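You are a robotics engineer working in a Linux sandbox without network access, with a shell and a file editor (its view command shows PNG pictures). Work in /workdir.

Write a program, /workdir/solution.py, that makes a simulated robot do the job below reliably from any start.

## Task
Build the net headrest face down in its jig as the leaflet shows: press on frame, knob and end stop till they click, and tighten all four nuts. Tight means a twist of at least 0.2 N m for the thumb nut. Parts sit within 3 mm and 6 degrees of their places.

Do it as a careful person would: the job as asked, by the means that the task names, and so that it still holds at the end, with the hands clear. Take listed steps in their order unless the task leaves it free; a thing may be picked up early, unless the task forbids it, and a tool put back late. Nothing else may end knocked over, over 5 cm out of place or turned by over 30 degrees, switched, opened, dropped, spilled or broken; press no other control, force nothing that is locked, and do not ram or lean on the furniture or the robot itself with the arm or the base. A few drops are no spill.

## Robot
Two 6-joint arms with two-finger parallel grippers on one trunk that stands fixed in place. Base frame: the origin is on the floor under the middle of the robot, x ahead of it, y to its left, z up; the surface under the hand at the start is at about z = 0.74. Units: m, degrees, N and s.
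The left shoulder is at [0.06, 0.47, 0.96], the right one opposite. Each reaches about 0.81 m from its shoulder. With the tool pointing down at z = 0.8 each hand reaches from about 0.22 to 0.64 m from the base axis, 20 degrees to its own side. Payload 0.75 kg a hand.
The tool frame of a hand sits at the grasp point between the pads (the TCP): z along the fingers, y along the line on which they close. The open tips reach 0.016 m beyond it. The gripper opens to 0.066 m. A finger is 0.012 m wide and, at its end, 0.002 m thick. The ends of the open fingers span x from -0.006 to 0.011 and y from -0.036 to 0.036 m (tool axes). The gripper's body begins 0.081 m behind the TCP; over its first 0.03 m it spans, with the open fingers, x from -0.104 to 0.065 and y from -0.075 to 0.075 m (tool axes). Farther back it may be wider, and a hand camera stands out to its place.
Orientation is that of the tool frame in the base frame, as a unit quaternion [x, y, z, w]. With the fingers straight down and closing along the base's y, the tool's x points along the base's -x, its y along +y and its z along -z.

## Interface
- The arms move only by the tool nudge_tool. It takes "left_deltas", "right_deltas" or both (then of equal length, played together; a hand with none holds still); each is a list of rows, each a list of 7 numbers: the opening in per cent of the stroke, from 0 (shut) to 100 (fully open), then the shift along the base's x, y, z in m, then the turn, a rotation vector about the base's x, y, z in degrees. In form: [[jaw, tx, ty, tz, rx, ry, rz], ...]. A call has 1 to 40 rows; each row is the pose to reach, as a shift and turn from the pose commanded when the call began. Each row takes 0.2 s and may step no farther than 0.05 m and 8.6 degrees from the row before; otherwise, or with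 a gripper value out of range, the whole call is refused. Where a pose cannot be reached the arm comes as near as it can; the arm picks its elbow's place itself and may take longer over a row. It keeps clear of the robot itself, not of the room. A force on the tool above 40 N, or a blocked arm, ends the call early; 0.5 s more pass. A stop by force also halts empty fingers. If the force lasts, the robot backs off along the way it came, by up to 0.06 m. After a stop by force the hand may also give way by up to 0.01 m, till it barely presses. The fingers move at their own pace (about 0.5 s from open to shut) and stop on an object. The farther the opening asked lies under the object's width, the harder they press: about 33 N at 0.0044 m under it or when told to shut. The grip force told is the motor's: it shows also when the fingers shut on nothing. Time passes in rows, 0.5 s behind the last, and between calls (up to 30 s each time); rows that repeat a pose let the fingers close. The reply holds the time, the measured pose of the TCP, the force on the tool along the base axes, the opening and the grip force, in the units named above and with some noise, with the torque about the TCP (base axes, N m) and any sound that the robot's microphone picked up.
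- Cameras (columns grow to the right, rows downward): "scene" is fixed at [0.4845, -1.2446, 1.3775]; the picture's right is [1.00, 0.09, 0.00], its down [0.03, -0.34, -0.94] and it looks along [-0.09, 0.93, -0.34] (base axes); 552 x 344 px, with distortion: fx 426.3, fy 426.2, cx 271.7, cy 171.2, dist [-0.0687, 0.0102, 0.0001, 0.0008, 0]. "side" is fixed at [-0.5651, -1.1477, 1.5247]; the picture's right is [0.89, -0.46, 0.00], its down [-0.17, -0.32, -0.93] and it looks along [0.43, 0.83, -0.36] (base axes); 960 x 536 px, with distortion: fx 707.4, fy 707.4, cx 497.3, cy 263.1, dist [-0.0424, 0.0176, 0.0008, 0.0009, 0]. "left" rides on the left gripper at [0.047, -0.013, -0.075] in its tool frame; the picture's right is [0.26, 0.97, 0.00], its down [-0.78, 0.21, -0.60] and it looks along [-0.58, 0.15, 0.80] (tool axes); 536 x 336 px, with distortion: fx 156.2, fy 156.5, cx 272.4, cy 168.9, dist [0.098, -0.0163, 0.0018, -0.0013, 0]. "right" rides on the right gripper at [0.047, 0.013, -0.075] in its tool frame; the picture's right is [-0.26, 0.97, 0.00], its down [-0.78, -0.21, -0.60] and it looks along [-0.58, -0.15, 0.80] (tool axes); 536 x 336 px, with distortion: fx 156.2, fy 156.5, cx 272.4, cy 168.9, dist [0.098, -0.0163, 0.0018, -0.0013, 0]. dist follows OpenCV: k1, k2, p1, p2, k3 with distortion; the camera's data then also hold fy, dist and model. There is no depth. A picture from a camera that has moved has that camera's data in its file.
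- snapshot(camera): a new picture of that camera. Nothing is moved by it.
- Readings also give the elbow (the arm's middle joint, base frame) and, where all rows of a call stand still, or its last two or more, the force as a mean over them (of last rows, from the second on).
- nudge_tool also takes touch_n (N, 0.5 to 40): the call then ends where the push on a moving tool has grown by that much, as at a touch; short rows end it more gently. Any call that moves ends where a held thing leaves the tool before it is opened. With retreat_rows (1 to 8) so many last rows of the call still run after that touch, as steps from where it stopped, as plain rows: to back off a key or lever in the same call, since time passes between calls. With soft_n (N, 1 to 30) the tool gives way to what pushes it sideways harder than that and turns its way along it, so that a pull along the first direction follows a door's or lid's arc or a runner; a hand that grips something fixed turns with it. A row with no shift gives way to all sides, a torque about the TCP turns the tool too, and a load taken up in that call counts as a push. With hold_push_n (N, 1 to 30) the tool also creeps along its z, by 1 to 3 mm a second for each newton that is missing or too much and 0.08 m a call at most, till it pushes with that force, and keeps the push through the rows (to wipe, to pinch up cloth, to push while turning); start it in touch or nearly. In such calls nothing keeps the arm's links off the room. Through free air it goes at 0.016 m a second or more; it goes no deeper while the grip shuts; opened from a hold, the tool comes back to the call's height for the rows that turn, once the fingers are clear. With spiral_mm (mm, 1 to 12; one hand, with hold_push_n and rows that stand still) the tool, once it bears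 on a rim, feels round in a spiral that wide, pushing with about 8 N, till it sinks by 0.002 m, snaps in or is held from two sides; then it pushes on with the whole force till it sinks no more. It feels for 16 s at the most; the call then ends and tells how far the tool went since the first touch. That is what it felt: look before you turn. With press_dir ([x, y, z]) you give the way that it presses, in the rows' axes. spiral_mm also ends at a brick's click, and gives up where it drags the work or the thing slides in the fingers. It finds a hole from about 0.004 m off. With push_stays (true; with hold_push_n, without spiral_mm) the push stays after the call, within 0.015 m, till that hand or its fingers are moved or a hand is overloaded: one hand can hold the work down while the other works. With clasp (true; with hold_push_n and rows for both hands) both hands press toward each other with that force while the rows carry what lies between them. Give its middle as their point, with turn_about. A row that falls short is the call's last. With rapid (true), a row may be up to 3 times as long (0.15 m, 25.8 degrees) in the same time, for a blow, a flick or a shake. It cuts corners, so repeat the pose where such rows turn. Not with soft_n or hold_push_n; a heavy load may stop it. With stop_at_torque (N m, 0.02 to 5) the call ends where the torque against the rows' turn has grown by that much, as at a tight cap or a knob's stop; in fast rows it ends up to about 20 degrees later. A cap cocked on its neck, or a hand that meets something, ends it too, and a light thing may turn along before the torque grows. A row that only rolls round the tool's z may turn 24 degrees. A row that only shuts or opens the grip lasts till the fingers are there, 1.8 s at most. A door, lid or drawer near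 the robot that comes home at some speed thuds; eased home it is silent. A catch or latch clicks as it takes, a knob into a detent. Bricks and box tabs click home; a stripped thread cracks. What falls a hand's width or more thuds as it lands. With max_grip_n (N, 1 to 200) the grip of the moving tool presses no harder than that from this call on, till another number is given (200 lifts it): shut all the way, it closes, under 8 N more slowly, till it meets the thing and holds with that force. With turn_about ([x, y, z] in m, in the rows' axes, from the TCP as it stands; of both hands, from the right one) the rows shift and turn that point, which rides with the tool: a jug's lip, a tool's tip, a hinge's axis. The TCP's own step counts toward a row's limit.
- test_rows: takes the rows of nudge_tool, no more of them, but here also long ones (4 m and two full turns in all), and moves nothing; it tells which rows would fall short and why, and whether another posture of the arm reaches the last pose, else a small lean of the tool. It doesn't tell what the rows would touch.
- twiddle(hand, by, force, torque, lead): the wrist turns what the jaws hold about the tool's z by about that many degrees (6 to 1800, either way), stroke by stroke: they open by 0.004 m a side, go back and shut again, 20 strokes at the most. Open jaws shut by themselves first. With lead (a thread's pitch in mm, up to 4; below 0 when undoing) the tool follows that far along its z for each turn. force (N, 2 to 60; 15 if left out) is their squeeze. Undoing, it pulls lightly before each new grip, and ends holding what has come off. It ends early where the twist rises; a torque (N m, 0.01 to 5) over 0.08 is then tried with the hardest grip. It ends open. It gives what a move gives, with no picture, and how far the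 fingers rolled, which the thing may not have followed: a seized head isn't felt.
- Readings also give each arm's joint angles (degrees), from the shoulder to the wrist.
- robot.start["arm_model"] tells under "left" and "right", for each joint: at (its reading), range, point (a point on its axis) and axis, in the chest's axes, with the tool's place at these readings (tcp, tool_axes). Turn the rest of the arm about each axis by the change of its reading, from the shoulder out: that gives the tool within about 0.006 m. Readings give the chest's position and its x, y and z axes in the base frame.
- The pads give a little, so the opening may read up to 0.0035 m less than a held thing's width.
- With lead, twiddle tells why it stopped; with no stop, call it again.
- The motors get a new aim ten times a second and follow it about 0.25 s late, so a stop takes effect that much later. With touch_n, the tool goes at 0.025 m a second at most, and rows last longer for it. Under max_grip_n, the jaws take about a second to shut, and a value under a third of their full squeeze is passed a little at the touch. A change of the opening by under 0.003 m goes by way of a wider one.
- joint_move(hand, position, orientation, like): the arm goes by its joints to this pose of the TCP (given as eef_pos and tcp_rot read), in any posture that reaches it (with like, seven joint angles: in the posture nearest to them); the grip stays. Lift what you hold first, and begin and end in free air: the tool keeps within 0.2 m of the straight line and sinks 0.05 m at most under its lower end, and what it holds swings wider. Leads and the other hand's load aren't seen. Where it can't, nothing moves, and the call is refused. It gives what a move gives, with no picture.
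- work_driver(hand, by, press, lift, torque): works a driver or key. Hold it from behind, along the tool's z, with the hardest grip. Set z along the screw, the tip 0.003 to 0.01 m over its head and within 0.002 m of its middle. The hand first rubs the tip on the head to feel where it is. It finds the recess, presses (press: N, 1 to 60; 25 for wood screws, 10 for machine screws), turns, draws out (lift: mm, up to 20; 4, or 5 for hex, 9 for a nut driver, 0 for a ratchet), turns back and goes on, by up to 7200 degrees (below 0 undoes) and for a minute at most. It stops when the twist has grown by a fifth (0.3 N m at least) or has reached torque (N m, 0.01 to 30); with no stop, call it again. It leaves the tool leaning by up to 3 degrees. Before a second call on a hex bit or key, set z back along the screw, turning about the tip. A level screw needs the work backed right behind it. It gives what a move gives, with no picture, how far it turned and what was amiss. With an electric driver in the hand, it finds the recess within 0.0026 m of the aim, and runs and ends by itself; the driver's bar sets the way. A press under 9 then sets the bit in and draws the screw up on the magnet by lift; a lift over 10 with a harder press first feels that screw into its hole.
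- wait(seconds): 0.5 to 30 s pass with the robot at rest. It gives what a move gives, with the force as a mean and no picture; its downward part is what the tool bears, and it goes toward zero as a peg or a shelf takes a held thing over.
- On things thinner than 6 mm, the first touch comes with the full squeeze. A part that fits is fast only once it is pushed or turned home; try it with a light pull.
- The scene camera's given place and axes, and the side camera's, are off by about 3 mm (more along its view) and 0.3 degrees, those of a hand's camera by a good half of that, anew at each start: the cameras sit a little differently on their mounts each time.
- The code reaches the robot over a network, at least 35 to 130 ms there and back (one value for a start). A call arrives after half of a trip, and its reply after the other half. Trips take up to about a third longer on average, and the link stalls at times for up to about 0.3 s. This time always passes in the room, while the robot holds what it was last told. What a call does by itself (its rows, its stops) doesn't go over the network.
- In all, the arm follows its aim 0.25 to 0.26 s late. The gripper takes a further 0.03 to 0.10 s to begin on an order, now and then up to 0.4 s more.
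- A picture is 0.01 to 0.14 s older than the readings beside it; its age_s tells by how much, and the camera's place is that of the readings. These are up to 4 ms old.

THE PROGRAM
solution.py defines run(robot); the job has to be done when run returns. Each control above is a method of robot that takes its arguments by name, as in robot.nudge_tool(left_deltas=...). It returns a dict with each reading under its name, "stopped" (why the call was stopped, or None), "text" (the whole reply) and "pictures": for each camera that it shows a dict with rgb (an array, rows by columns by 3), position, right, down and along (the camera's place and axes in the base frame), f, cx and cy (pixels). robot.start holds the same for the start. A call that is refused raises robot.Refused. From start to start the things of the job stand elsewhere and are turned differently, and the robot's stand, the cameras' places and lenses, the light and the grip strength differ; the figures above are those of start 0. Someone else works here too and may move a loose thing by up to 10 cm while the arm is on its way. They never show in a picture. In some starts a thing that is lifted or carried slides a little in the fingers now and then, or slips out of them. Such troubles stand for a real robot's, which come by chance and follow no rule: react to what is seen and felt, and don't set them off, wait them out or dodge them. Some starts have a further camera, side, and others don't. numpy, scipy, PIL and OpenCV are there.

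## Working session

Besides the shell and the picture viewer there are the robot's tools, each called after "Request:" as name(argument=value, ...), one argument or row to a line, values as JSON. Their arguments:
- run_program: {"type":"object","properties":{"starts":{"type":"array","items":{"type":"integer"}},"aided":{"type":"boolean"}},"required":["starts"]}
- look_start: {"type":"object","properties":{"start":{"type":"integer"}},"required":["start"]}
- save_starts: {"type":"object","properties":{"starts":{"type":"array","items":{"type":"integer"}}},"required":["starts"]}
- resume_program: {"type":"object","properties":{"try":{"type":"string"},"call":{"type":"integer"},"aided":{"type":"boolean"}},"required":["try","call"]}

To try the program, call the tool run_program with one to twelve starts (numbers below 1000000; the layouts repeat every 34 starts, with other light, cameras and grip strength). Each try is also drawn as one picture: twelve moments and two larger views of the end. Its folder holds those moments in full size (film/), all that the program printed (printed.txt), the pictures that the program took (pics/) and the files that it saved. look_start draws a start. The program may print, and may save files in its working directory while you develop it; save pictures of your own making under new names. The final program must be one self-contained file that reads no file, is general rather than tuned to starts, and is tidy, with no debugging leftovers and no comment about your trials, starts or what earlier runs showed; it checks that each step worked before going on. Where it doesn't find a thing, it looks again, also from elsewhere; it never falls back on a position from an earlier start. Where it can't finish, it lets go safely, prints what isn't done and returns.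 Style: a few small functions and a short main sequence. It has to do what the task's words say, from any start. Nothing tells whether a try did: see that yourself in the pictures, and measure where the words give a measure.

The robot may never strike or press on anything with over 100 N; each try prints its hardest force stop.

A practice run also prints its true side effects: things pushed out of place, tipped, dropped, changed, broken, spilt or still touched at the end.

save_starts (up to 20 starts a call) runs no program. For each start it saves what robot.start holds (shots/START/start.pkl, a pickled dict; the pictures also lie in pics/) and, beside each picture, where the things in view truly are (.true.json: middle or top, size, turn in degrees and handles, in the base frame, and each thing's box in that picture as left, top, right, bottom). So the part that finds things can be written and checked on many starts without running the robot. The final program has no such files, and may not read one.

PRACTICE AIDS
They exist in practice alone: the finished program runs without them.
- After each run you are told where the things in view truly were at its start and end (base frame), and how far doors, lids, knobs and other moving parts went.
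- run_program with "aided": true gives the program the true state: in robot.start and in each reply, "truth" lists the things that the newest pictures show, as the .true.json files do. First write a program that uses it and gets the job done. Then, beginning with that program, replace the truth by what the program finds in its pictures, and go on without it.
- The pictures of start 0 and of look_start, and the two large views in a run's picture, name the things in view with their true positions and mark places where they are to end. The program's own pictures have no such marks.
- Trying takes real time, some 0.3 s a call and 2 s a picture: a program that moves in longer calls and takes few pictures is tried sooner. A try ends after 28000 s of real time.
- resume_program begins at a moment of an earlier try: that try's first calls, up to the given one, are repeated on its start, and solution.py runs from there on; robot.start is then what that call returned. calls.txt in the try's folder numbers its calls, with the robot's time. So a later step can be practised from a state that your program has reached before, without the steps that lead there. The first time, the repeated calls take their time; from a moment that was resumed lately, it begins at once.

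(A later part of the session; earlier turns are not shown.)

```bash
cd /workdir/dev; cat src/f_plan.py src/g_cell.py
```

```text
# ---------------------------------------------------------------- planning

TILTS, ROLLS = np.arange(-56, 57, 8.0), (-14, -8, 0, 8, 14)
SPARES = ((20, 0), (11, 0.7))
DETOUR = 3.0
SWING, NUT_JAWS = 7.5, 37.0


def clearance(poses, balls, bodies, enough=10.0):
    """For each pose of the balls, their least distance from the bodies and the table, up to enough."""
    centres = apply(poses, balls[:, :3])
    radii = np.broadcast_to(balls[:, 3], centres.shape[:-1])
    gaps = np.minimum(centres[..., 2] - radii, enough)
    corners = list(itertools.product(*zip(centres.reshape(-1, 3).min(0), centres.reshape(-1, 3).max(0))))
    for shape, pose in bodies:
        box, margin = apply(inv(pose), corners), radii.max() + enough
        if (box.min(0) < shape.high + margin).all() and (box.max(0) > shape.low - margin).all():
            local = apply(inv(pose), centres)
            near = np.maximum(shape.low - local, local - shape.high).max(-1) - radii < gaps
            gaps[near] = np.minimum(gaps[near], shape.distance(local[near]) - radii[near])
    return gaps.min(-1)


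def padded_gripper(opening):
    """The gripper's balls, with more room to spare the farther they are from the fingertips."""
    balls = gripper_balls(opening)
    balls[:, 3] += (16 - balls[:, 2]).clip(0, 100) * 0.05
    return balls


def grip_pose(x, y, z, top, yaw, width, roll):
    """The tool's poses on a part for all the tilts, with the lowest corner of the fingertips at the height z."""
    opening = width * np.cos(np.radians(roll)) + (top - z) * np.sin(np.radians(abs(roll)))
    lean = turn("x", roll) @ turn("y", 180 - TILTS) @ inv(shift(*PAD))
    tips = apply(lean, TIPS - [0, np.sign(roll) * opening / 2, 0])
    aside = -np.sign(roll) * width / 2 - tips[..., 1].mean(-1)
    return shift(x, y) @ turn("z", yaw) @ shift(0, aside, z - tips[..., 2].min(-1)) @ lean, opening


@functools.cache
def grips_of(kind):
    """The tool poses, openings and costs of all the ways to hold a kind of part."""
    poses, openings, costs = [], [], []
    flips, rolls = (0,) if 180 in kind.twins else HALF_TURN, (0,) if kind.twins == ROUND else ROLLS
    for (x, y, z, top, yaw, width, cost), flip, roll in itertools.product(kind.grips, flips, rolls):
        if top - z - width * np.tan(np.radians(abs(roll))) > 2:
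            grips, opening = grip_pose(x, y, z, top, yaw + flip, width, roll)
            fits = clearance(shift(z=100) @ grips, padded_gripper(opening + 12), [(kind.shape, shift(z=100))]) > 0
            leaning = ((TILTS + 8) / 30) ** 2 + (TILTS.clip(16) / 16 - 1) ** 2 / 2 + abs(roll) / 2
            poses += list(grips[fits])
            openings += [opening] * fits.sum()
            costs += list(cost + leaning[fits])
    return np.array(poses), np.array(openings), np.array(costs)


def reach_costs(cell, hand, tools):
    room = np.minimum(*(cell.calibration.room(hand, shift(z=z) @ tools) for z in (-3, 30)))
    return np.where(room > 0, 1.5 * (1 - room / 15).clip(0) ** 2 + 10 * (1 - room / 6).clip(0) ** 2, np.inf)


def grip_costs(cell, hand, part, pose, spare, lowest=0.0):
    """For each twin and grip, what it costs to come down on a part at pose with jaws that are wider by spare."""
    grips, widths, _ = grips_of(part.kind)
    tools = (pose @ turn("z", part.kind.twins))[:, None] @ grips
    costs = reach_costs(cell, hand, tools)
    for width in set(widths):
        some = np.isfinite(costs) & (widths == width)
        if some.any():
            gap = clearance(shift(z=[lowest, lowest + 12, 32]) @ tools[some][:, None],
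                            padded_gripper(min(width + spare, STROKE)), cell.obstacles(part), 4).min(-1)
            costs[some] += np.where(gap > 0, 1.5 * (1 - gap / 4) ** 2, np.inf)
    return costs


class Plan:
    """A way for one hand to take a part from one pose to another."""

    def __init__(self, cell, hand, part, start, goal, sunk=0.0):
        grips, widths, costs = grips_of(part.kind)
        take = np.array([grip_costs(cell, hand, part, start, spare) + extra for spare, extra in SPARES])
        put = grip_costs(cell, hand, part, goal, 6, sunk)
        self.take_costs, self.put_costs = costs + take.min((0, 1)), costs + put.min(0)
        k = np.argmin(self.take_costs + put.min(0))
        spare, twin = np.unravel_index(take[..., k].argmin(), take.shape[:2])
        self.hand, self.part, self.cost = hand, part, self.take_costs[k] + put[:, k].min()
        self.grip, self.width, self.opening = grips[k], widths[k], min(widths[k] + SPARES[spare][0], STROKE)
        self.start = start @ turn("z", part.kind.twins[twin])
        self.goal = goal @ turn("z", part.kind.twins[put[:, k].argmin()])


def cheapest(plans):
    return min(plans, key=lambda plan: plan.cost)


def plan_carry(cell, *what):
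    return cheapest(Plan(cell, hand, *what) for hand in SHOULDERS)


def table_spots(kind):
    """Some poses in which a kind of part could lie on the table, and the points that it would cover there."""
    x, y, yaw = np.random.default_rng(0).uniform((-280, -480, 0), (90, 480, 360), (4000, 3)).T
    spots = shift(x, y) @ turn("z", yaw) @ shift(*-kind.middle[:2]) @ kind.rest
    covered = apply(spots, kind.balls[:, :3])[..., :2]
    on_table = ((covered > (-291, -570)) & (covered < (290, 570))).all((1, 2))
    return spots[on_table], covered[on_table]


def room_beside(covered, shape, pose):
    """For each set of points on the table, their least distance from a body."""
    x, y = np.mgrid[-300:300:5, -600:600:5]
    gaps = shape.distance(apply(inv(pose), [np.dstack([x, y, np.full(x.shape, z)]) for z in (3, 25)])).min(0)
    cells = np.rint((covered + [300, 600]) / 5).astype(int)
    return gaps[cells[..., 0], cells[..., 1]].min(1)


def spot_costs(cell, plans, spots):
    """Roughly what it costs to lay a part on each spot and to take it on from there."""
    kind = plans[0].part.kind

    def reach(hand, costs):
        some = np.argsort(costs)[:2 + 16 // len(kind.twins)]
        some = some[np.isfinite(costs[some])]
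        tools = spots[:, None, None] @ (turn("z", kind.twins)[:, None] @ grips_of(kind)[0][some])
        return np.min(reach_costs(cell, hand, tools) + costs[some], axis=(1, 2), initial=np.inf)

    return (np.min([reach(plan.hand, plan.take_costs) for plan in plans], axis=0) / 3
            + np.min([reach(plan.hand, plan.put_costs) for plan in plans], axis=0))


def plan_stopover(cell, part, seat, limit=np.inf, reserved=()):
    """A carry to the free spot from which the part is best taken to its seat, if that costs less than limit."""
    plans, best = [Plan(cell, hand, part, part.pose, seat.place(), seat.sunk) for hand in SHOULDERS], None
    spots, covered = table_spots(part.kind)
    bodies = [*cell.obstacles(part), (OVERHANG, np.eye(4)), *reserved]
    room = np.min([room_beside(covered, *body) for body in bodies], axis=0)
    spots, cramped = spots[room > 12], (1 - room[room > 12] / 35).clip(0) * 2
    guesses = spot_costs(cell, plans, spots) + cramped
    for k in np.argsort(guesses)[:8]:
        if guesses[k] + 0.5 < limit:
            first = plan_carry(cell, part, part.pose, spots[k])
            cost = first.cost / 3 + plan_carry(cell, part, spots[k], seat.place(), seat.sunk).cost + cramped[k]
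            if cost < limit:
                best, limit = first, cost
    return best


def plan_clearing(cell, part, plans):
    """A carry that takes another part away from beside this one, or from a spot where it could change hands."""
    others = [other for other in cell.loose() if other is not part]
    spot = part.pose
    if min(plan.take_costs.min() for plan in plans) < np.inf:
        spots, covered = table_spots(part.kind)
        free = np.min([room_beside(covered, *body) for body in cell.obstacles(part, *others)], axis=0) > 15
        crowd = sum(room_beside(covered[free], *other.body()) < 20 for other in others)
        spot = spots[free][np.argmin(spot_costs(cell, plans, spots[free]) + DETOUR * crowd)]
    gaps = {other: other.distance(part.kind.shape, spot) for other in others}
    moves = (plan_stopover(cell, other, seat_of(other.kind), reserved=[(part.kind.shape, spot)])
             for other in sorted(others, key=gaps.get)[:3])
    return next(filter(None, moves), None)


def plan_next(cell, seat, detours_left):
    """The next carry toward filling a seat, and whether it is the last."""
    plans = {part: [Plan(cell, hand, part, part.pose, seat.place(), seat.sunk) for hand in SHOULDERS]
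             for part in cell.loose(seat.kind)}
    direct = cheapest(sum(plans.values(), []))
    limit = direct.cost - DETOUR
    best = min(plan.put_costs.min() for plan in plans[direct.part])
    if detours_left and limit > best:
        detours = [plan_stopover(cell, part, seat, limit) for part in plans]
        if limit > best + 2 * DETOUR and not any(detours):
            detours = [plan_clearing(cell, direct.part, plans[direct.part])]
        if any(detours):
            return cheapest(filter(None, detours)), False
    if np.isinf(limit):
        raise Trouble(f"no hand gets a grip on the {seat.kind.name}")
    return direct, True


def plan_strokes(cell, nut, place):
    """The hand, and the tool's poses, for a long clockwise stroke round a nut's axis."""
    grips, _, costs = grips_of(NUT)
    tools, options = (place @ turn("z", -np.arange(0, 360, SWING)))[:, None] @ grips, []
    gaps = clearance(tools, padded_gripper(NUT_JAWS), cell.obstacles(nut), 4)
    for hand in SHOULDERS:
        worst = cost = costs + reach_costs(cell, hand, tools) + np.where(gaps > 1, (1 - gaps / 4) ** 2, np.inf)
        for steps in range(1, 25):
            worst = np.maximum(worst, np.roll(cost, -steps, 0))
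            first, k = np.unravel_index(worst.argmin(), worst.shape)
            options.append((worst[first, k] + 60 / steps, hand, np.roll(tools[:, k], -first, 0)[:steps + 1]))
    return min(options, key=lambda option: option[0])[1:]


def plan_path(cell, arm, goal):
    """Joint postures that lead the arm, and what it holds, to the goal posture with room to spare."""
    calibration, hand = cell.calibration, arm.hand
    balls = padded_gripper(max(arm.opening, arm.jaws))
    if arm.held:
        own = arm.held.kind.balls
        balls = np.vstack([balls, np.c_[apply(inv(arm.grip), own[:, :3]), own[:, 3]]])
    ends, bodies = [calibration.tool(hand, joints) for joints in (arm.joints, goal)], cell.obstacles(arm.held)
    lowest = [(apply(tool, balls[:, :3])[:, 2] - balls[:, 3]).min() for tool in ends]
    best, best_gap = None, -np.inf
    for height, fold in ((40, 0), (85, 0), (115, 0), (145, 0), (115, 12), (145, 12), (145, 25), (145, 40)):
        up, down = ([calibration.joints(hand, shift(z=lift) @ tool).clip(LOWEST, HIGHEST)
                     for lift in np.linspace(0, height - low, 2 + int(height - low) // 35)[1:]] if low < height else []
                    for tool, low in zip(ends, lowest))
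        first, last = [arm.joints, *up][-1], [goal, *down][-1]
        turned = np.abs(last - first)
        shares = np.linspace(0, 1, 3 + int(max(turned[:3].max() / 4, turned.max() / 8, fold / 4)))[1:, None]
        swing = first + shares * (last - first) + np.sin(np.pi * shares) * fold * np.array([0, -1, 1.2, 0, -0.2, 0])
        swing = swing.clip(LOWEST, HIGHEST)
        gaps = clearance(np.array([calibration.tool(hand, joints) for joints in (first, *swing)]), balls, bodies, 20)
        gap = gaps[1:-1].min() - gaps[[0, -1]].min().clip(12)
        if gap > best_gap + 1:
            best, best_gap = [*up, *swing[:-1], *down[::-1], goal], gap
        if gap > -1:
            break
    return best


# ---------------------------------------------------------------- the work cell

class Part:
    def __init__(self, kind, pose):
        self.kind, self.pose, self.seat = kind, pose, None

    def body(self):
        return self.kind.shape, self.pose

    def distance(self, shape, pose):
        return shape.distance(apply(inv(pose) @ self.pose, self.kind.balls[:, :3])).min()


class Cell:
    """The arms and what is known of the jig and the parts."""

    def __init__(self, robot):
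        self.calibration, self.parts = Calibration(), []
        self.jig, self.leaflet = Part(JIG, np.eye(4)), shift(140)
        self.last_seen = None
        self.arms = {hand: Arm(robot, hand, self.calibration) for hand in SHOULDERS}

    def bodies(self, *without):
        return [part.body() for part in (self.jig, *self.parts) if part not in without]

    def loose(self, kind=None):
        return [part for part in self.parts if not part.seat and kind in (None, part.kind)]

    def forget(self, part):
        self.parts.remove(part)
        self.last_seen = apply(part.pose, part.kind.middle)[:2]

    def missing(self):
        return [kind for kind in KINDS if sum(part.kind is kind for part in self.parts) < kind.count]

    def fitted(self, kind):
        return next(part for part in (self.jig, *self.parts) if part.kind is kind)

    def seated(self, seat):
        return next(part for part in self.parts if part.seat is seat)

    def obstacles(self, *without):
        return self.bodies(*without) + [(LEAFLET, self.leaflet), (STAND, inv(self.calibration.jig()))]

    def park(self, arm):
        if np.abs(arm.joints - PARKED).max() > 5:
            arm.follow(plan_path(self, arm, PARKED))

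    def travel(self, arm, tool):
        """Brings the tool down to a pose from above, with the other arm out of the way."""
        for other in self.arms.values():
            if other is not arm:
                self.park(other)
        above, there = (self.calibration.joints(arm.hand, shift(z=z) @ tool).clip(LOWEST, HIGHEST) for z in (10, 0))
        arm.follow(plan_path(self, arm, above) + [there], learn=True)

    def look(self, arm, view=None):
        """Takes a picture, and improves the calibration by what it shows of the jig."""
        view, doubt = view or arm.view(), self.calibration.doubt(arm.hand, arm.joints)
        reach = int(np.clip(3 + 8 * np.sqrt(np.trace(doubt[3:, 3:])), 4, 30))
        move, share, information = fit(view, [self.jig.body()], view.pose,
                                       2 * doubt + np.diag([1, 1, 1, 0.1, 0.1, 0.1]), self.bodies(self.jig), reach)
        if share > 0.55:
            self.calibration.learn(arm.hand, arm.joints, inv(move) @ view.pose, information)
            view.pose = arm.tool() @ self.calibration.mount(arm.hand)
            arm.set_joints(arm.joints)
        return view

    def locate(self, view, part, doubt, pivot=None, reach=8):
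        """Where the picture shows a part, and the share of its outline that it shows there."""
        pivot = shift(*apply(part.pose, part.kind.middle)) if pivot is None else pivot
        move, share, _ = fit(view, [part.body()], pivot, doubt, self.bodies(part), reach)
        return move @ part.pose, share
```

```bash
cd /workdir/dev; cat src/h_survey.py src/i_build.py
```

```text
# ---------------------------------------------------------------- finding things

GRAIN = 2.0
ASIDES = (0, 0), (-60, 50), (-60, -50)
TABLE_AXES = np.arange(-310, 230, GRAIN), np.arange(-610, 610, GRAIN)


def level_grid(x, y, z=0.0):
    return np.stack(np.broadcast_arrays(x[:, None], y, z), -1).astype(float)


def correlate(image, template):
    return cv2.filter2D(image.astype(np.float32), -1, template.astype(np.float32), borderType=cv2.BORDER_CONSTANT)


def spot_jig(view):
    """How well a patch of wood on the blue table matches the jig, and where it is."""
    steps = np.arange(-600, 601, 5.0)
    grid = level_grid(steps, steps, 9.0)
    pixels = view.project(grid)
    red, _, blue = np.moveaxis(view.colours(pixels), -1, 0)
    warmth = view.shows(pixels) * ((red - blue) / (red + blue + 20) * 10).clip(-1, 1)
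    gap = JIG.shape.distance(grid[70:-70, 70:-70])
    ring = (gap > 0) & (gap < 30)
    scores = correlate(warmth, (gap < 0) / (gap < 0).sum() - ring / ring.sum())
    return scores.max(), grid.reshape(-1, 3)[scores.argmax(), :2]


def top_view(views, grid):
    """Lightness, warmth and redness against the table's own at the points of a grid, and how well each is seen."""
    total, weights = 0, 1e-6
    for view in views:
        rays, pixels = view.pose[:3, 3] - grid, view.project(grid)
        weight = view.shows(pixels) * unit(rays)[..., 2] ** 6 * 270 ** 2 / (rays ** 2).sum(-1)
        total, weights = total + view.colours(pixels) / view.table_colour * weight[..., None], weights + weight
    tones = np.log((total + 1e-6) / weights[..., None] + 0.01)
    return tones @ [(1 / 3, 1, 1), (1 / 3, 0, -2), (1 / 3, -1, 1)], weights


def likeness(tones, ranges):
    low, high = np.transpose(ranges)
    return (0.5 + np.minimum(tones - low, high - tones) / [0.2, 0.07, 0.15]).min(-1).clip(0, 1)


@functools.cache
def footprint(kind):
    """A template that is positive on the part, seen from above, and negative round it."""
    steps = np.arange(0, np.linalg.norm(kind.shape.high[:2] - kind.middle[:2]) + 12, GRAIN)
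    steps = np.r_[-steps[:0:-1], steps]
    covered = np.any([kind.shape.distance(level_grid(steps + kind.middle[0], steps + kind.middle[1], z)) < 0
                      for z in np.arange(2, kind.shape.high[2], 5)], axis=0)
    gap = GRAIN * cv2.distanceTransform(np.uint8(~covered), cv2.DIST_L2, 5)
    ring = (gap / 2 - 1.5).clip(0, 1) * (gap < 9)
    return covered / covered.sum() - ring / ring.sum()


def matches(views, kind):
    """The places where the table best shows a kind's colour and footprint, as (score, pose)."""
    grid, template = level_grid(*TABLE_AXES, kind.look.height), footprint(kind)
    like = likeness(top_view(views, grid)[0], kind.look.tones) * (JIG.shape.distance(level_grid(*TABLE_AXES, 5)) > 3)
    yaws, middle = np.arange(0, 360 / len(kind.twins), min(20, 900 / len(template))), (len(template) // 2,) * 2
    scores = np.array([correlate(like, cv2.warpAffine(template, cv2.getRotationMatrix2D(middle, yaw, 1), None))
                       for yaw in yaws])
    best = scores.max(0)
    for _ in range(kind.count + 5):
        i, j = np.unravel_index(best.argmax(), best.shape)
        if best[i, j] > 0.3:
            place = shift(*grid[i, j, :2]) @ turn("z", yaws[scores[:, i, j].argmax()])
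            yield best[i, j], place @ shift(*-kind.middle[:2]) @ kind.rest
        cv2.circle(best, (int(j), int(i)), len(template) // 3 + 3, 0, -1)


def lying(kind, pose):
    """The pose flat on the table that is nearest to the given one."""
    flat = turn("z", yaw_of(pose)) @ kind.rest
    return shift(*(apply(pose, kind.middle) - apply(flat, kind.middle))[:2]) @ flat


def best_views(views, part):
    def worth(view):
        shown = view.shows(view.project(apply(part.pose, part.kind.balls[:, :3]))).mean()
        return shown ** 2 / np.linalg.norm(view.pose[:3, 3] - apply(part.pose, part.kind.middle))

    return [view for view in sorted(views, key=worth)[:-4:-1] if worth(view) >= 0.5 * max(map(worth, views))]


def turned_round(views, part):
    """Whether the light marks that tell a part's ends apart show at the wrong end."""
    if not len(part.kind.look.marks):
        return False
    tones, weights = top_view(views, apply(part.pose @ turn("z", HALF_TURN), part.kind.look.marks))
    note('ends', part.kind.name, np.average(tones[0, :, 0] - tones[1, :, 0], weights=weights.min(0)))
    return np.average(tones[0, :, 0] - tones[1, :, 0], weights=weights.min(0)) < 0


def examine(cell, views, part):
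    """Improves a loose part's pose from the pictures that show it best; returns how well its outline fits."""
    shares = []
    for view in best_views(views, part)[::-1]:
        pose, share = cell.locate(view, part, [3, 3, 0.3, 0.2, 0.2, 5], reach=6)
        shares.append(share)
        if share > 0.45:
            part.pose = lying(part.kind, pose)
    if turned_round([view], part):
        part.pose = part.pose @ turn("z", 180)
    return np.mean(shares)


def recognise(cell, views, sure):
    """Adds the missing parts that the pictures show with a score above sure, and returns the doubtful ones."""
    def fits_in(part):
        return part.kind in cell.missing() and all(
            min(other.distance(*part.body()), part.distance(*other.body())) > 1 for other in cell.parts)

    found = [(score, Part(kind, pose)) for kind in cell.missing() for score, pose in matches(views, kind)]
    scores = {part: score + examine(cell, views, part) for score, part in found if fits_in(part)}
    ranking = sorted(scores, key=scores.get, reverse=True)
    for part in ranking:
        if scores[part] > sure and fits_in(part):
            note('found', part.kind.name, scores[part], part.pose[:2, 3], yaw_of(part.pose))
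            cell.parts.append(part)
    return [part for part in ranking if scores[part] > 0.7 and fits_in(part)]


def find_leaflet(views):
    """The pose of the leaflet's lower edge: the line beyond the jig where the table's blue gives way to paper."""
    poses = (shift(*np.mgrid[110:215:3, -45:46:15])[..., None, :, :] @ turn("z", range(-14, 15, 2))).reshape(-1, 4, 4)
    before, beyond = (likeness(top_view(views, apply(poses, [(x, y, 0) for y in range(-200, 201, 20)]))[0], PALE)
                      for x in (-5, 5))
    note('leaflet', (beyond - before).mean(1).max(), to_twist(poses[(beyond - before).mean(1).argmax()]))
    return poses[(beyond - before).mean(1).argmax()]


def viewpoints(cell, hand, target, distances):
    """Free tool poses from which the camera sees a point of the table above its fingers."""
    sights = apply(MOUNTS[hand], np.outer(distances, unit(np.array([0, -0.55, 1]))))
    leans = turn("z", np.arange(0, 360, 20))[:, None] @ turn("y", np.arange(130, 231, 12.5))
    tools = (shift(*target) @ leans[:, :, None] @ shift(*-sights.T)).reshape(-1, 4, 4)
    tools = tools[cell.calibration.room(hand, tools) > 5]
    if len(tools):
        tools = tools[clearance(tools, padded_gripper(4), cell.obstacles(), 50) > 49]
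    return tools


def look_at(cell, target, distance=270, aside=(0, 0)):
    """A picture of a point of the table, taken from about aside of straight above it."""
    options = []
    for hand, arm in cell.arms.items():
        for tool in viewpoints(cell, hand, target, distance + np.array([0, 40, 80, 140])):
            away = (tool @ MOUNTS[hand])[:3, 3] - [*np.add(target, aside), distance]
            swing = np.abs(joints_for(hand, cell.calibration.jig() @ tool) - arm.joints).max()
            options.append((np.linalg.norm(away) + swing / 3, arm, tool))
    if not options:
        raise Trouble("a place can't be looked at")
    _, arm, tool = min(options, key=lambda option: option[0])
    arm.jaws = 4
    cell.travel(arm, tool)
    return cell.look(arm)


def find_jig(cell):
    for waist in (None, 35, 55, 15):
        sightings = []
        for arm in cell.arms.values():
            if waist:
                arm.follow(plan_path(cell, arm, PARKED + [waist * SENSES[arm.hand][0], 10, -20, 0, -10, 0]))
            sightings.append(spot_jig(arm.view()))
        score, place = max(sightings, key=lambda sighting: sighting[0])
        note('jig', sightings)
        if score > 0.85:
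            return cell.calibration.move_jig(place)
    raise Trouble("the jig isn't to be seen")


def calibrate(cell, arm):
    """Looks at the jig from the poses that tell most about the arm's errors."""
    calibration, hand = cell.calibration, arm.hand

    def worth(tool):
        joints = calibration.joints(hand, tool)
        far = np.linalg.norm((tool @ MOUNTS[hand])[:3, 3] - [-60, 0, 200 if seen else 290])
        doubt = np.log(np.linalg.det(calibration.doubt(hand, joints))) if seen else 0
        return doubt - np.abs(joints - arm.joints).max() / 80 - (far / 110) ** 2

    seen, arm.jaws = 0, 4
    for target in itertools.islice(itertools.cycle(((-70, 0), (-60, 70), (-60, -70))), 16):
        cell.travel(arm, max(viewpoints(cell, hand, target, (220, 290, 370) if seen else (290, 370)), key=worth))
        view = arm.view()
        if not seen:
            view.pose = shift(*-spot_jig(view)[1]) @ view.pose
        cell.look(arm, view)
        seen = sum(sighting[0] == hand for sighting in calibration.sightings)
        if seen == 7:
            return
    raise Trouble(f"the {hand} camera doesn't make out the jig")


def survey(cell, aside):
    """Pictures of the whole table."""
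    targets = ((-210, 70), (-200, 250), (-190, 440), (40, 440), (60, 240), (100, 60))
    views = [look_at(cell, (x, y * j), aside=aside) for j in BOTH for x, y in targets]
    grid = level_grid(np.arange(-270, 131, 20), np.arange(-520, 521, 20))
    for aside in ASIDES:
        seen = top_view(views, grid)[1] + (JIG.shape.distance(grid) < 5)
        if seen.min() < 0.1:
            views.append(look_at(cell, grid.reshape(-1, 3)[seen.argmin(), :2], aside=aside))
    cell.leaflet = find_leaflet(views)
    return views


def identify(cell, views):
    """Adds the missing parts that the pictures show, after a closer look at those that they leave in doubt."""
    for part in recognise(cell, views, 1.35)[:5]:
        if part.kind in cell.missing():
            middle, distance = apply(part.pose, part.kind.middle)[:2], 150 + np.abs(part.kind.balls).max()
            recognise(cell, [look_at(cell, middle, distance, (0, 40 * j)) for j in BOTH], 1.15)


def search(cell, kind):
    """Looks for a part where one was last seen, then all over the table from several sides."""
    if cell.last_seen is not None:
        identify(cell, [look_at(cell, np.clip(cell.last_seen + [0, 60 * j], (-230, -480), (60, 480))) for j in BOTH])
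    for aside in ASIDES:
        if not cell.loose(kind):
            views = survey(cell, aside)
            cell.parts = [part for part in cell.parts if part.seat]
            identify(cell, views)
    if not cell.loose(kind):
        raise Trouble(f"no {kind.name} is to be seen")


# ---------------------------------------------------------------- handling

def track_held(cell, arm, view):
    """Measures how the held part sits in the fingers."""
    part, pads = arm.held, arm.tool() @ shift(*PAD)
    part.pose = arm.tool() @ inv(arm.anchor)
    pose, share = cell.locate(view, part, [0.8, 0.6, 0.25, 1, 1.5, 1], pads)
    slid, slid_share = cell.locate(view, part, [3, 0.6, 3, 1.5, 7, 1.5], pads, 20)
    note('held', to_twist(inv(pads) @ pose @ inv(part.pose) @ pads), share, to_twist(inv(pads) @ slid @ inv(part.pose) @ pads), slid_share)
    if slid_share > share + 0.1:
        pose, arm.anchor = slid, inv(slid) @ arm.tool()
    part.pose, arm.grip = pose, inv(pose) @ arm.tool()


def pick_up(cell, plan):
    arm, part = cell.arms[plan.hand], plan.part
    note('plan', part.kind.name, plan.hand, plan.cost, plan.grip[:3, 3], Rotation.from_matrix(plan.grip[:3, :3]).as_euler('ZXY', True), plan.goal[:3, 3])
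    arm.jaws, part.pose, arm.source = plan.opening, plan.start, plan.start
    clear = apply(part.pose, part.kind.balls[:, :3])[:, 2].max() - apply(part.pose @ plan.grip, PAD)[2] + 14
    for height, doubt, reach in ((clear + 50, 6, 18), (clear + 12, 2.5, 10), (clear - 3, 1.5, 8)):
        if height > clear + 20:
            cell.travel(arm, shift(z=height) @ part.pose @ plan.grip)
        else:
            arm.glide(shift(z=height) @ part.pose @ plan.grip, learn=True)
        pose, share = cell.locate(cell.look(arm), part, [doubt, doubt, 0.5, 0.25, 0.25, doubt], reach=reach)
        note('seen', offset(part.pose, pose), share)
        if share < 0.35:
            cell.forget(part)
            raise Trouble(f"the {part.kind.name} isn't where it was")
        part.pose = lying(part.kind, pose)
    part.pose = pose
    arm.glide(pose @ plan.grip, step=7)
    note('at grip', offset(pose @ plan.grip, arm.tool()))
    arm.set_jaws(0)
    note('width', arm.opening, plan.width, offset(pose @ plan.grip, arm.tool()))
    if abs(arm.opening + 1.5 - plan.width) > 3.5:
        cell.forget(part)
        raise Trouble(f"the fingers missed the {part.kind.name}")
    pads = plan.grip @ shift(*PAD)
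    slack = to_twist(inv(pose @ pads) @ arm.tool() @ shift(*PAD))
    arm.held = part
    arm.grip = arm.anchor = pads @ from_twist(slack * [1, 0, 1, 0, 1, 0]) @ inv(shift(*PAD))
    arm.glide(shift(z=30) @ arm.tool(), step=10)
    track_held(cell, arm, cell.look(arm))


def let_go(arm):
    arm.held = None
    arm.set_jaws(arm.opening + 8)
    arm.glide(shift(z=40) @ arm.tool(), step=10)


def put_down(cell, arm, spot):
    part = arm.held
    cell.travel(arm, shift(z=20) @ spot @ arm.grip)
    track_held(cell, arm, cell.look(arm))
    arm.glide(shift(z=-1) @ spot @ arm.grip, step=6)
    part.pose = lying(part.kind, part.pose)
    let_go(arm)


def sight(cell, arm, base, place):
    """The tool pose that puts the held part at its place on the base, from a picture of both."""
    view = cell.look(arm)
    track_held(cell, arm, view)
    pose, _ = cell.locate(view, base, [1, 1, 0.4, 0.15, 0.15, 0.5], base.pose @ place, 6)
    tips = min(4, 130 / np.abs(arm.held.kind.balls).max()) * np.mgrid[-1:1:9j, -1:1:9j].reshape(2, -1)
    goals = pose @ place @ turn("x", tips[0]) @ turn("y", tips[1]) @ arm.grip
    short = -cell.calibration.room(arm.hand, shift(z=-4) @ goals)
    return goals[np.argmin(np.hypot(*tips) + 5 * short.clip(0))]


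def insert(cell, arm, seat, base, place):
    """Sets the held part into its guides, trying round the spot where it lands on their rim."""
    part = arm.held
    hover = seat.entry + 3 + 0.02 * np.abs(part.kind.balls).max()
    cell.travel(arm, shift(z=hover + 25) @ base.pose @ place @ arm.grip)
    arm.glide(shift(z=hover + 8) @ sight(cell, arm, base, place), step=8, learn=True)
    goal = sight(cell, arm, base, place)
    for attempt in range(22):
        aim = shift(*apply(turn("z", 137.5 * attempt), (0.45 * np.sqrt(attempt), 0, 0)))
        arm.glide(shift(z=hover + 6) @ aim @ goal, shift(z=hover) @ aim @ goal, step=7, learn=True)
        goal = sight(cell, arm, base, place)
        arm.glide(shift(z=seat.entry - 7) @ aim @ goal, step=3)
        landed = offset(goal @ inv(arm.grip), part.pose)
        note('in', aim[:2, 3], landed, seat.entry)
        if landed[2] < seat.entry - 2.7:
            arm.glide(shift(*offset(goal, arm.tool())[:2], seat.sunk or -4) @ goal, step=4)
            landed = offset(sight(cell, arm, base, place) @ inv(arm.grip), part.pose)
            note('down', landed, seat.sunk, arm.clicks)
            if landed[2] < seat.sunk + 2.3 or part.kind in (FRAME, END_STOP, KNOB):
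                return
    raise Trouble(f"the {part.kind.name} doesn't go into its place")


def move_aside(cell, plan):
    pick_up(cell, plan)
    put_down(cell, cell.arms[plan.hand], plan.goal)


def fetch(cell, seat):
    """Picks a part up in a grip that can bring it to its seat, and returns the plan for that."""
    for kind in cell.missing():
        if kind in cell.missing() and (kind is seat.kind or cell.last_seen is not None):
            search(cell, kind)
    for part in cell.loose():
        if seat.kind is POST and part.distance(OVERHANG, np.eye(4)) < 0:
            if plan := plan_stopover(cell, part, seat_of(part.kind)):
                move_aside(cell, plan)
    for detours_left in range(7, -1, -1):
        plan, last = plan_next(cell, seat, detours_left)
        if last:
            pick_up(cell, plan)
            return plan
        move_aside(cell, plan)


def fit_part(cell, seat):
    plan, base = fetch(cell, seat), cell.fitted(seat.base)
    arm, part, place = cell.arms[plan.hand], plan.part, seat.pose @ inv(seat.place()) @ plan.goal
    arm.clicks = 0
    insert(cell, arm, seat, base, place)
    if part.kind in (KNOB, END_STOP):
        return press_test(cell, arm, part, base, place, seat)
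    let_go(arm)
    part.pose, part.seat = base.pose @ seat.pose @ shift(z=5.7 * (part.kind is NUT)), seat
    view = cell.look(arm)
    pose, share = cell.locate(view, part, [1.5, 1.5, 2, 2, 2, 1.5])
    note('rest', offset(part.pose, pose), share)
    part.pose, share = cell.locate(view, part, [1, 1, 0.01, 0.01, 0.01, 1])


def tighten(cell, seat):
    """Screws a nut down stroke by stroke, till its twist stops two strokes running."""
    nut, place = cell.seated(seat), cell.fitted(seat.base).pose @ seat.pose
    hand, tools = plan_strokes(cell, nut, place)
    arm, turned, stops = cell.arms[hand], 0, 0
    note('strokes', hand, len(tools), tools[0][:3, 2])
    arm.jaws = NUT_JAWS
    cell.travel(arm, shift(z=28) @ tools[0])
    arm.glide(tools[0], step=6, learn=True)
    while stops < 2:
        arm.set_jaws(0)
        if abs(arm.opening - 24.5) > 2.5 or turned > 3200:
            raise Trouble("a thumb nut doesn't screw down")
        stops = 0 if arm.glide(*tools[1:], stop_at_torque=0.3) else stops + 1
        reached = np.argmin([np.linalg.norm(offset(arm.tool(), tool)) for tool in tools])
        note('turn', arm.opening, reached, offset(tools[reached], arm.tool()), stops)
        turned += SWING * reached
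        arm.set_jaws(NUT_JAWS)
        if stops < 2:
            arm.glide(*tools[reached::-1], learn=True)
    arm.glide(shift(z=40) @ arm.tool(), step=10)
    nut.pose = place
    cell.look(arm)
    note('turned', turned)


def recover(cell):
    """Lays back what a hand still holds, and opens and lifts the hands."""
    for arm in cell.arms.values():
        part = arm.held
        if part and arm.opening > 8:
            with contextlib.suppress(Trouble):
                arm.glide(shift(z=35) @ arm.tool(), step=8)
                put_down(cell, arm, arm.source)
        if part:
            cell.forget(part)
        if arm.jaws == 0:
            with contextlib.suppress(Trouble):
                let_go(arm)
```

```bash
cd /workdir/dev; for f in main4.py truth.py tail.py mock.py mockx.py dv.py ed.py t.py sv.py rec.py; do echo "=== $f"; cat $f; done
```

```text
=== main4.py
STEPS=[(fit_part,s) for s in SEATS[:16]]+[(tighten,s) for s in SEATS[12:16] if TIGHT]+[(fit_part,s) for s in SEATS[16:]]
def run(robot):
    if RESUME: cell,first=restore(*RESUME)
    else:
        cell,first=Cell(robot),0;find_jig(cell)
        cell.true_jig=np.array([t for t in robot.start['truth'] if t['name']=='headrest post'][0]['centre'][:2])*1e3+[47,395]
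        for arm in cell.arms.values(): calibrate(cell,arm)
        dump(kind='survey',truth=robot.start['truth'])
    for step in range(first,min(LAST,len(STEPS))):
        checkpoint(cell,step);job,seat=STEPS[step]
        for k in range(4):
            try: job(cell,seat);break
            except Trouble as e:
                note('TROUBLE',e,show=True);tell_truth(cell,seat.kind)
                for a in cell.arms.values():
                    if np.abs(a.joints-PARKED).max()>5: a.view();tell_truth(cell,seat.kind)
                recover(cell)
                if k==3 or 'to be seen' in str(e): return
        tell_truth(cell,seat.kind)
    for a in cell.arms.values(): cell.park(a)
    checkpoint(cell,step+1)
def press_test(cell, arm, part, base, place, seat):
    h=arm.hand;goal=sight(cell,arm,base,place);e=offset(goal,arm.tool())
    for z in (-2,-5,-9,-14,-20):
        arm.glide(shift(*e[:2],z)@goal,step=3);note('push',z,offset(goal,arm.tool()),arm.reply[h+'_ft_force'],arm.clicks);arm.view()
        for k in (part.kind,POST,FRAME): tell_truth(cell,k)
    let_go(arm);part.pose, part.seat = base.pose @ seat.pose, seat
    cell.look(arm);tell_truth(cell,part.kind)
=== truth.py
NAMES={'net panel':PANEL,'neck cushion':CUSHION,'tilt pawl':TILT_PAWL,'collar saddle':SADDLE,'lift pawl':LIFT_PAWL,'headrest post':POST,'collar cover':COVER,'pivot liner':LINER,'pivot clamp':CLAMP,'headrest frame':FRAME,'coat knob':KNOB,'end stop':END_STOP,'thumb nut':NUT}
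def true_pose(t):
    k=NAMES[t['name']];return shift(t['centre'][0]*1e3,t['centre'][1]*1e3,740)@turn('z',t['yaw']+90+180*(k is CLAMP))@shift(90*(k is POST))@k.rest
=== tail.py

# ---- dev only
import pickle, time, os, sys, traceback, glob
np.set_printoptions(precision=1,suppress=True,linewidth=200)
DEV=dict(calls=0,truth=[],clock=0,cell=None,seen=[])
_LOG=open('log.pkl','wb');_TXT=open('notes.txt','w')
def dump(**k): pickle.dump(dict(call=DEV['calls'],**k),_LOG);_LOG.flush()
def fmt(a): return f'{a:.2f}' if isinstance(a,(float,np.floating)) else '['+' '.join(f'{x:.1f}' for x in a)+']' if isinstance(a,np.ndarray) and a.ndim==1 else str(a)
def note(*a,show=False):
    s=f"{DEV['calls']} {DEV['clock']:.0f}s "+' '.join(map(fmt,a));_TXT.write(s+'\n');_TXT.flush()
    if show: print(s)
class Proxy:
    def __init__(s,r): s._r=r;s.start=r.start;s.Refused=r.Refused
    def __getattr__(s,n):
        if n.startswith('_'): raise AttributeError(n)
        def f(**k):
            try: r=getattr(s._r,n)(**k)
            except s.Refused as e: note('REFUSED',n,str(e)[:300]);raise
            DEV['calls']+=1;DEV['clock']=r.get('clock',DEV['clock'])
            if n=='snapshot' and r.get('truth'): DEV['truth']=r['truth'];DEV['seen']+=[t for t in r['truth'] if t['name']=='thumb nut' and DEV['calls']<250 and all(np.abs(np.subtract(t['centre'],o['centre'])).max()>.01 for o in DEV['seen']+s.start['truth'])]
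            d={a:b for a,b in r.items() if a!='pictures'}
            dump(kind=n,args=k,r=d)
            extra=[l for l in r['text'].split('\n') if l and not l.startswith(('left','right','chest','clock'))]
            if n!='snapshot' and (r['stopped'] or extra): note('REPLY',n,r['stopped'],'|',' '.join(extra)[:400])
            return r
        return f
_fit=fit
def _name(shape): return next(k.name for k in (JIG,*KINDS) if k.shape is shape)
def fit(view,bodies,pivot,doubt,others=(),reach=8):
    out=_fit(view,bodies,pivot,doubt,others,reach)
    dump(kind='fit',pic=getattr(view,'call',None),pose=view.pose,bodies=[(_name(s),p) for s,p in bodies],others=[(_name(s),p) for s,p in others],pivot=pivot,doubt=doubt,reach=reach,move=out[0],share=out[1],by=[f.name for f in traceback.extract_stack()[-5:-1]])
    return out
_view=Arm.view
def view_(s):
    v=_view(s);v.call=DEV['calls']
    dump(kind='view',hand=s.hand,joints=s.joints,opening=s.opening,tool=s.tool(),pose=v.pose,focal=v.focal,centre=v.centre,lens=v.lens,jig=s.calibration.jig(),png=cv2.imencode('.png',v.rgb.astype('u1'),[16,1])[1],free=cv2.imencode('.png',v.free)[1])
    return v
Arm.view=view_
_follow=Arm.follow
def follow_(s,path,learn=False,*a,**k):
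    free=learn
    q0,trim=s.joints,s.trim.copy();r=_follow(s,path,free,*a,**k)
    dump(kind='follow',hand=s.hand,q0=q0,path=np.array(path),q=s.joints,aim=s.aim,trim=trim,free=free,held=s.held and s.held.kind.name,err=offset(s.calibration.tool(s.hand,path[-1]),s.tool()),tool=s.tool(),opening=s.opening)
    return r
Arm.follow=follow_
class _P(pickle.Pickler):
    def persistent_id(s,o):
        if isinstance(o,Proxy): return 'robot'
        if isinstance(o,Kind): return 'K'+o.name
        if isinstance(o,type) and globals().get(o.__name__) is o and o.__module__==Arm.__module__: return 'C'+o.__name__
class _U(pickle.Unpickler):
    def persistent_load(s,i):
        return DEV['robot'] if i=='robot' else globals()[i[1:]] if i[0]=='C' else next(k for k in (JIG,*KINDS) if k.name==i[1:])
def checkpoint(cell,step):
    with open(f"state_{DEV['calls']}.pkl",'wb') as f: _P(f).dump((cell,step,DEV['calls']))
    note('== step',step,STEPS[step][1].kind.name if step<len(STEPS) else '','cpu %.0f'%time.process_time())
def restore(run,call):
    cell,step,DEV['calls']=_U(open(f'/workdir/runs/{run}/state_{call}.pkl','rb')).load()
    for a in cell.arms.values(): a.read(DEV['robot'].wait(seconds=0.5));a.take_aim()
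    return cell,step
def tell_truth(cell,kind):
    for t in DEV['truth']:
        if NAMES.get(t['name']) is kind: note('truth',np.array(t['centre'])*1e3-[*cell.true_jig,740],t['yaw']+90,t['tilt'],np.array(t['foot_top_z'])*1e3-740)
_run=run
def run(robot):
    DEV['robot']=Proxy(robot)
    try: _run(DEV['robot'])
    except Exception: note(traceback.format_exc()[-700:],show=True)
    note('end cpu %.0f'%time.process_time())
=== mock.py
"""smoke test of ../solution.py on a kinematic stand-in: python mock.py START"""
import sys,os,runpy,pickle,numpy as np
os.makedirs('/tmp/mock%s'%sys.argv[1],exist_ok=True);os.chdir('/tmp/mock%s'%sys.argv[1])
G={'__name__':'sol'};exec(compile(open('/workdir/solution.py').read(),'/workdir/solution.py','exec'),G);globals().update({k:v for k,v in G.items() if k[:2]!='__'})
class Mock:
    class Refused(Exception): pass
    def __init__(s,st):
        s.r=pickle.load(open(f'/workdir/shots/{st}/start.pkl','rb'));s.t=0
        s.q={h:np.delete(s.r[h+'_joint angles'],2)*SENSES[h] for h in SENSES};s.aim={h:links(h,q)[-1] for h,q in s.q.items()};s.w={h:66 for h in SENSES}
        import json,glob
        T=[]
        for f in glob.glob(f'/workdir/shots/{st}/pics/*.true.json'):
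            t=json.load(open(f));t=t if isinstance(t,list) else next(v for v in t.values() if isinstance(v,list));T+=[x for x in t if x['centre'] not in [o['centre'] for o in T]]
        s.start=dict(s.reply(),truth=T)
    def reply(s):
        r=dict(stopped=None,text='',clock=s.t)
        for h,q in s.q.items():
            p=links(h,q)[-1];r.update({h+'_joint angles':np.insert(q*SENSES[h],2,0).tolist(),h+'_eef_pos':p[:3,3]/1e3,h+'_tcp_rot':Rotation.from_matrix(p[:3,:3]).as_quat(),h+'_width':s.w[h]/1e3,h+'_ft_force':[0,0,0],h+'_mean force':[0,0,0],h+'_wrist_torque':[0,0,0],h+'_grasp_force':0})
        return r
    def to(s,h,aim):
        c=joints_for(h,aim)
        if np.abs(links(h,c)[-1]-aim).max()>0.5 or c[1]>70 or c[4]>126 or abs(c[5])>175: print('UNREACHABLE',h,c)
        t=weight_torques(links(h,c));m=c-Arm.SAG[0]-Arm.SAG[1]*t;f=Arm.FRICTION[0]+Arm.FRICTION[1]*abs(t);s.q[h]=s.q[h].clip(m-f,m+f)
    def nudge_tool(s,**k):
        for h in SENSES:
            last=np.zeros(7);base=s.aim[h];assert len(k.get(h+'_deltas',[]))<=40
            for row in k.get(h+'_deltas',[]):
                row=np.array(row);assert 0<=row[0]<=100 and np.linalg.norm((row-last)[1:4])<=.05;last=row;s.t+=.2
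                a=from_twist([0,0,0,*row[4:]])@base;a[:3,3]=base[:3,3]+row[1:4]*1e3;s.to(h,a);s.aim[h]=a;s.w[h]=row[0]*.663 or W[0]
        s.t+=.6;return s.reply()
    def joint_move(s,hand,position,orientation,like=None):
        a=shift(*np.multiply(position,1e3));a[:3,:3]=Rotation.from_quat(orientation).as_matrix();s.aim[hand]=a;s.to(hand,a);s.t+=1.3;return s.reply()
    def wait(s,seconds): s.t+=seconds;return s.reply()
    def twiddle(s,**k): return s.reply()
    def snapshot(s,camera):
        c=links(camera,s.q[camera])[-1]@MOUNTS[camera]
        return dict(stopped=None,text='',pictures={camera:dict(s.r['pictures'][camera],position=c[:3,3]/1e3,right=c[:3,0],down=c[:3,1],along=c[:3,2])})
W=[20];_pu=G['pick_up']
def pu(cell,plan,*a,**k): W[0]=plan.width-1;return _pu(cell,plan,*a,**k)
G['pick_up']=pu;G['fit']=lambda *a,**k:(np.eye(4),0.8,np.diag([9,9,9,99,99,99.]));G['dump']=lambda **k:0
if os.path.exists('/workdir/dev/mockx.py'): exec(open('/workdir/dev/mockx.py').read())
m=Mock(int(sys.argv[1]));G['run'](m);print('mock',sys.argv[1],'done at %.0f s, cpu %.0f'%(m.t,time.process_time()))
=== mockx.py

_n=Mock.nudge_tool;CNT=[0]
def nn(s,**k):
    r=_n(s,**k)
    if 'stop_at_torque' in k:
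        CNT[0]+=1
        if CNT[0]%16 in(14,15): r['stopped']='torque'
    return r
Mock.nudge_tool=nn
_s=Mock.snapshot
def ss(s,camera):
    r=_s(s,camera if camera in SENSES else 'left');p=[t for t in s.start['truth'] if t['name']=='headrest post'][0]['centre']
    r['truth']=[dict(name='thumb nut',centre=[p[0]-.1,p[1]+y,.747],yaw=0,tilt=0,foot_top_z=[.74,.754]) for y in (.8,.85)];return r
Mock.snapshot=ss
def sj(view):
    p=[t for t in m.start['truth'] if t['name']=='headrest post'][0]['centre'];return 1,np.array(p[:2])*1e3+[47-550,396]
G['spot_jig']=sj
def ident(cell,views):
    T=m.start['truth']+ss(m,'left')['truth'];j=np.array([t for t in T if t['name']=='headrest post'][0]['centre'][:2])*1e3+[47,395]
    cell.parts=[Part(NAMES[t['name']],shift(*-j,-740)@true_pose(t)) for t in T]
G['identify']=ident;G['find_leaflet']=lambda v:shift(160)
=== dv.py
from lib import *
KN={k.name:k for k in (JIG,*KINDS)}
def log(run,st='*'):
    f=open(sorted(glob.glob(f'/workdir/runs/{run:03d}_start{st}/log.pkl')+glob.glob(f'/workdir/runs/{run:03d}_start{st}_*/log.pkl'))[0],'rb');L=[]
    while True:
        try: L.append(pickle.load(f))
        except Exception: return L
def mkview(l):
    v=View(dict(rgb=cv2.imdecode(l['png'],1),f=l['focal'][0],fy=l['focal'][1],cx=l['centre'][0],cy=l['centre'][1],dist=l['lens']),l['pose']);v.free=cv2.imdecode(l['free'],0);v.l=l;return v
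def B(b): return [(KN[n].shape,p) for n,p in b]
def show(L,call,size=(480,330),which=None,draw=True,pad=25,box=None):
    l=[l for l in L if l['kind']=='view' and l['call']<=call][-1];v=mkview(l);F=[f for f in L if f['kind']=='fit' and f['pic']==l['call']];P=[];txt=str(l['call'])
    for f in F:
        v.pose=f['pose'];P.append(v.project(v.outlines([(s,f['move']@p) for s,p in B(f['bodies'])],B(f['others']))[:,:3]));txt+=' %s %.2f'%(f['bodies'][0][0].split()[-1],f['share'])
    lo,hi=np.zeros(2),np.array([536.,336])
    if which is not None and len(P)>which and len(P[which]): lo,hi=P[which].min(0)-pad,P[which].max(0)+pad
    if box: lo,hi=np.array(box[:2],float),np.array(box[2:],float)
    k=(np.array(size)/(hi-lo)).min();o=np.array(size)/2-k*(lo+hi)/2
    im=cv2.warpAffine((255*(v.rgb/255)**0.75).astype('u1'),np.array([[k,0,o[0]],[0,k,o[1]]]),size,flags=cv2.INTER_CUBIC)
    for p,c in zip(P*draw,itertools.cycle([(255,255,0),(0,255,0),(255,0,255),(0,255,255)])):
        for u in (p*k+o).round().astype(int)[::1 if k>1.5 else 2]: cv2.circle(im,tuple(map(int,u)),int(k>3),c,-1)
    cv2.putText(im,txt,(3,15),0,0.5,(255,0,0),1);return im
def views(L,a=0,b=1e9): return [l['call'] for l in L if l['kind']=='view' and a<=l['call']<=b]
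def fits(L,a=0,b=1e9,jig=False):
    for f in L:
        if f['kind']=='fit' and a<=f['call']<=b and (jig or f['by'][-1]!='look'):
            print(f['call'],f['bodies'][0][0],f['by'][-2],'%.2f'%f['share'],to_twist(inv(f['pivot'])@f['move']@f['pivot']).round(1))
def moves(L,a=0,b=1e9):
    for f in L:
        if f['kind']=='nudge_tool': r=f['r']
        if f['kind']=='follow' and a<=f['call']<=b: print(f['call'],f['hand'][0],len(f['path']),f['tool'][:3,3].round(1),'err',f['err'].round(1),'F',r.get(f['hand']+'_mean force',r[f['hand']+'_ft_force']),'w %.1f'%f['opening'])
=== ed.py
def sub(p,*pairs):
    p='/workdir/dev/'+p;s=open(p).read()
    for a,b in pairs:
        assert a in s,(p,a);s=s.replace(a,b)
    open(p,'w').write(s)
def cut(p,a,b,new):
    p='/workdir/dev/'+p;s=open(p).read();i=s.index(a);j=s.index(b,i+1) if b else len(s);open(p,'w').write(s[:i]+new+s[j:])
=== t.py
from lib import *
if __name__=='__main__': print('   ',' '.join(f'{s.kind.name.split()[-1][:7]:7}' for s in SEATS))
ALL=(6,11,16,24,26,33,12,4,5,19,9,18,0,1,15,25,28,8,10,13,14,17,20,21,22,23,29,30,32,27,2,3,7,31)
def fake(s):
    T=truths(s);c=Cell.__new__(Cell);c.jig=Part(JIG,np.eye(4));c.leaflet=shift(158);c.calibration=Calibration();c.calibration.values[:2]=np.array([t for t in T if t['name']=='headrest post'][0]['centre'][:2])*1e3+[47,396]
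    c.parts=[Part(NAMES[t['name']],inv(c.calibration.jig())@true_pose(t)) for t in T if t['name'] in NAMES];return c
if __name__=='__main__':
  for s in eval(sys.argv[1]):
    c=fake(s);o=[];t0=time.time()
    for seat in SEATS:
        tag=''
        if not [p for p in c.loose() if p.kind is seat.kind]: o.append('?');continue
        try:
            for k in range(7):
                pl,last=plan_next(c,seat);pl.part.pose=pl.goal
                if last: break
                tag+='*' if pl.part.kind is seat.kind else 'C'
            p=pl.part;o.append(f"{pl.hand[0]}{np.degrees(np.arcsin(-pl.grip[2,0])):+03.0f}{tag or '/'}{pl.cost:<2.0f}")
        except Trouble:
            p=[p for p in c.loose() if p.kind is seat.kind][0]
            Q=[Plan(c,h,p,p.pose,seat.place(),seat.sunk) for h in SHOULDERS];o.append(tag+'XX'+''.join('-'if np.isinf(x.min()) else n for q in Q for n,x in (('t',q.take_costs),('p',q.put_costs)))+'X')
        p.pose=seat.place();p.seat=seat
    print(f'{s:3}',*o,'%.0f'%(time.time()-t0),flush=True)
=== sv.py
from dv import *
RUNS=[(22,s) for s in (1,4,15,18,24,26,28,31,36)]
@functools.cache
def sdata(run,s):
    L=log(run,s);k=[l for l in L if l['kind']=='survey'][0];T=list(k['truth'])
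    for l in L:
        if l['kind']=='snapshot': T+=[t for t in l['r'].get('truth',[]) if all(np.abs(np.subtract(t['centre'],o['centre'])).max()>.004 for o in T)]
    j=np.array([t for t in T if t['name']=='headrest post'][0]['centre'][:2])*1e3+[47,395]
    V=[mkview(l) for l in L if l['kind']=='view' and l['call']>k['call']]
    return V,[Part(NAMES[t['name']],shift(*-j,-740)@true_pose(t)) for t in T if t['name'] in NAMES],[(np.array(t['centre'][:2])*1e3-j,t['yaw'],t['size']) for t in T if t['name']=='leaflet']
if __name__=='__main__':
  for r,s in RUNS+[(22,29)]:
    L=log(r,s);print(s,' '.join('%.0f'%(100*f['share']) for f in L if f['kind']=='fit'))
    if s!=29: V,P,F=sdata(r,s);print('   ',len(P),F)
  L=log(22,29);sheet([show(L,c,(400,260)) for c in views(L)[-16:-13]]+[cv2.resize(v.rgb.astype('u1'),(400,260),interpolation=3) for v in sdata(22,24)[0][:9]],4)
=== rec.py
from sv import *
def fakecell():
    c=Cell.__new__(Cell);c.jig=Part(JIG,np.eye(4));c.parts=[];return c
if __name__=='__main__':
 for r,s in eval(sys.argv[1]):
    V,P,F=sdata(r,s);c=fakecell();t0=time.time();NOTES.clear();recognise(c,V);o=[]
    sc={id(n[3].base):n[2] for n in NOTES if n[0]=='found'}
    for p in sorted(c.parts,key=lambda p:KINDS.index(p.kind)):
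        q=min(P,key=lambda q:np.linalg.norm((q.pose-p.pose)[:2,3]));d=np.linalg.norm((q.pose-p.pose)[:2,3]);a=min(abs(wrap(yaw_of(q.pose)-yaw_of(p.pose)+t)) for t in p.kind.twins)*(p.kind.twins!=ROUND)
        me=[n[2] for n in NOTES if n[0]=='found' and n[1]==p.kind.name and np.allclose(n[3],p.pose[:2,3])][0]
        riv=max([n[2] for n in NOTES if n[0]=='found' and n[1]!=p.kind.name and np.linalg.norm(n[3]-p.pose[:2,3])<25]+[0])
        o.append(f"{p.kind.name.split()[-1][:4]} {me:.1f}"+(f"/{riv:.1f}" if riv>me-.35 else '')+('' if (d<6 and a<8 and q.kind is p.kind) or (p.kind is NUT and d>25) else f" !!{d:.0f},{a:.0f}"))
    print(s,*o,[k.name for k in c.missing()],'%.0fs'%(time.time()-t0),'ends',[round(float(abs(n[2])),2) for n in NOTES if n[0]=='ends' and n[1]=='net panel'][:1],'ghost',[(n[1][-4:],round(float(n[2]),1)) for n in NOTES if n[0]=='found' and n[4] and n[2]>.85 and not any(np.allclose(n[3],p.pose[:2,3]) for p in c.parts)])
```

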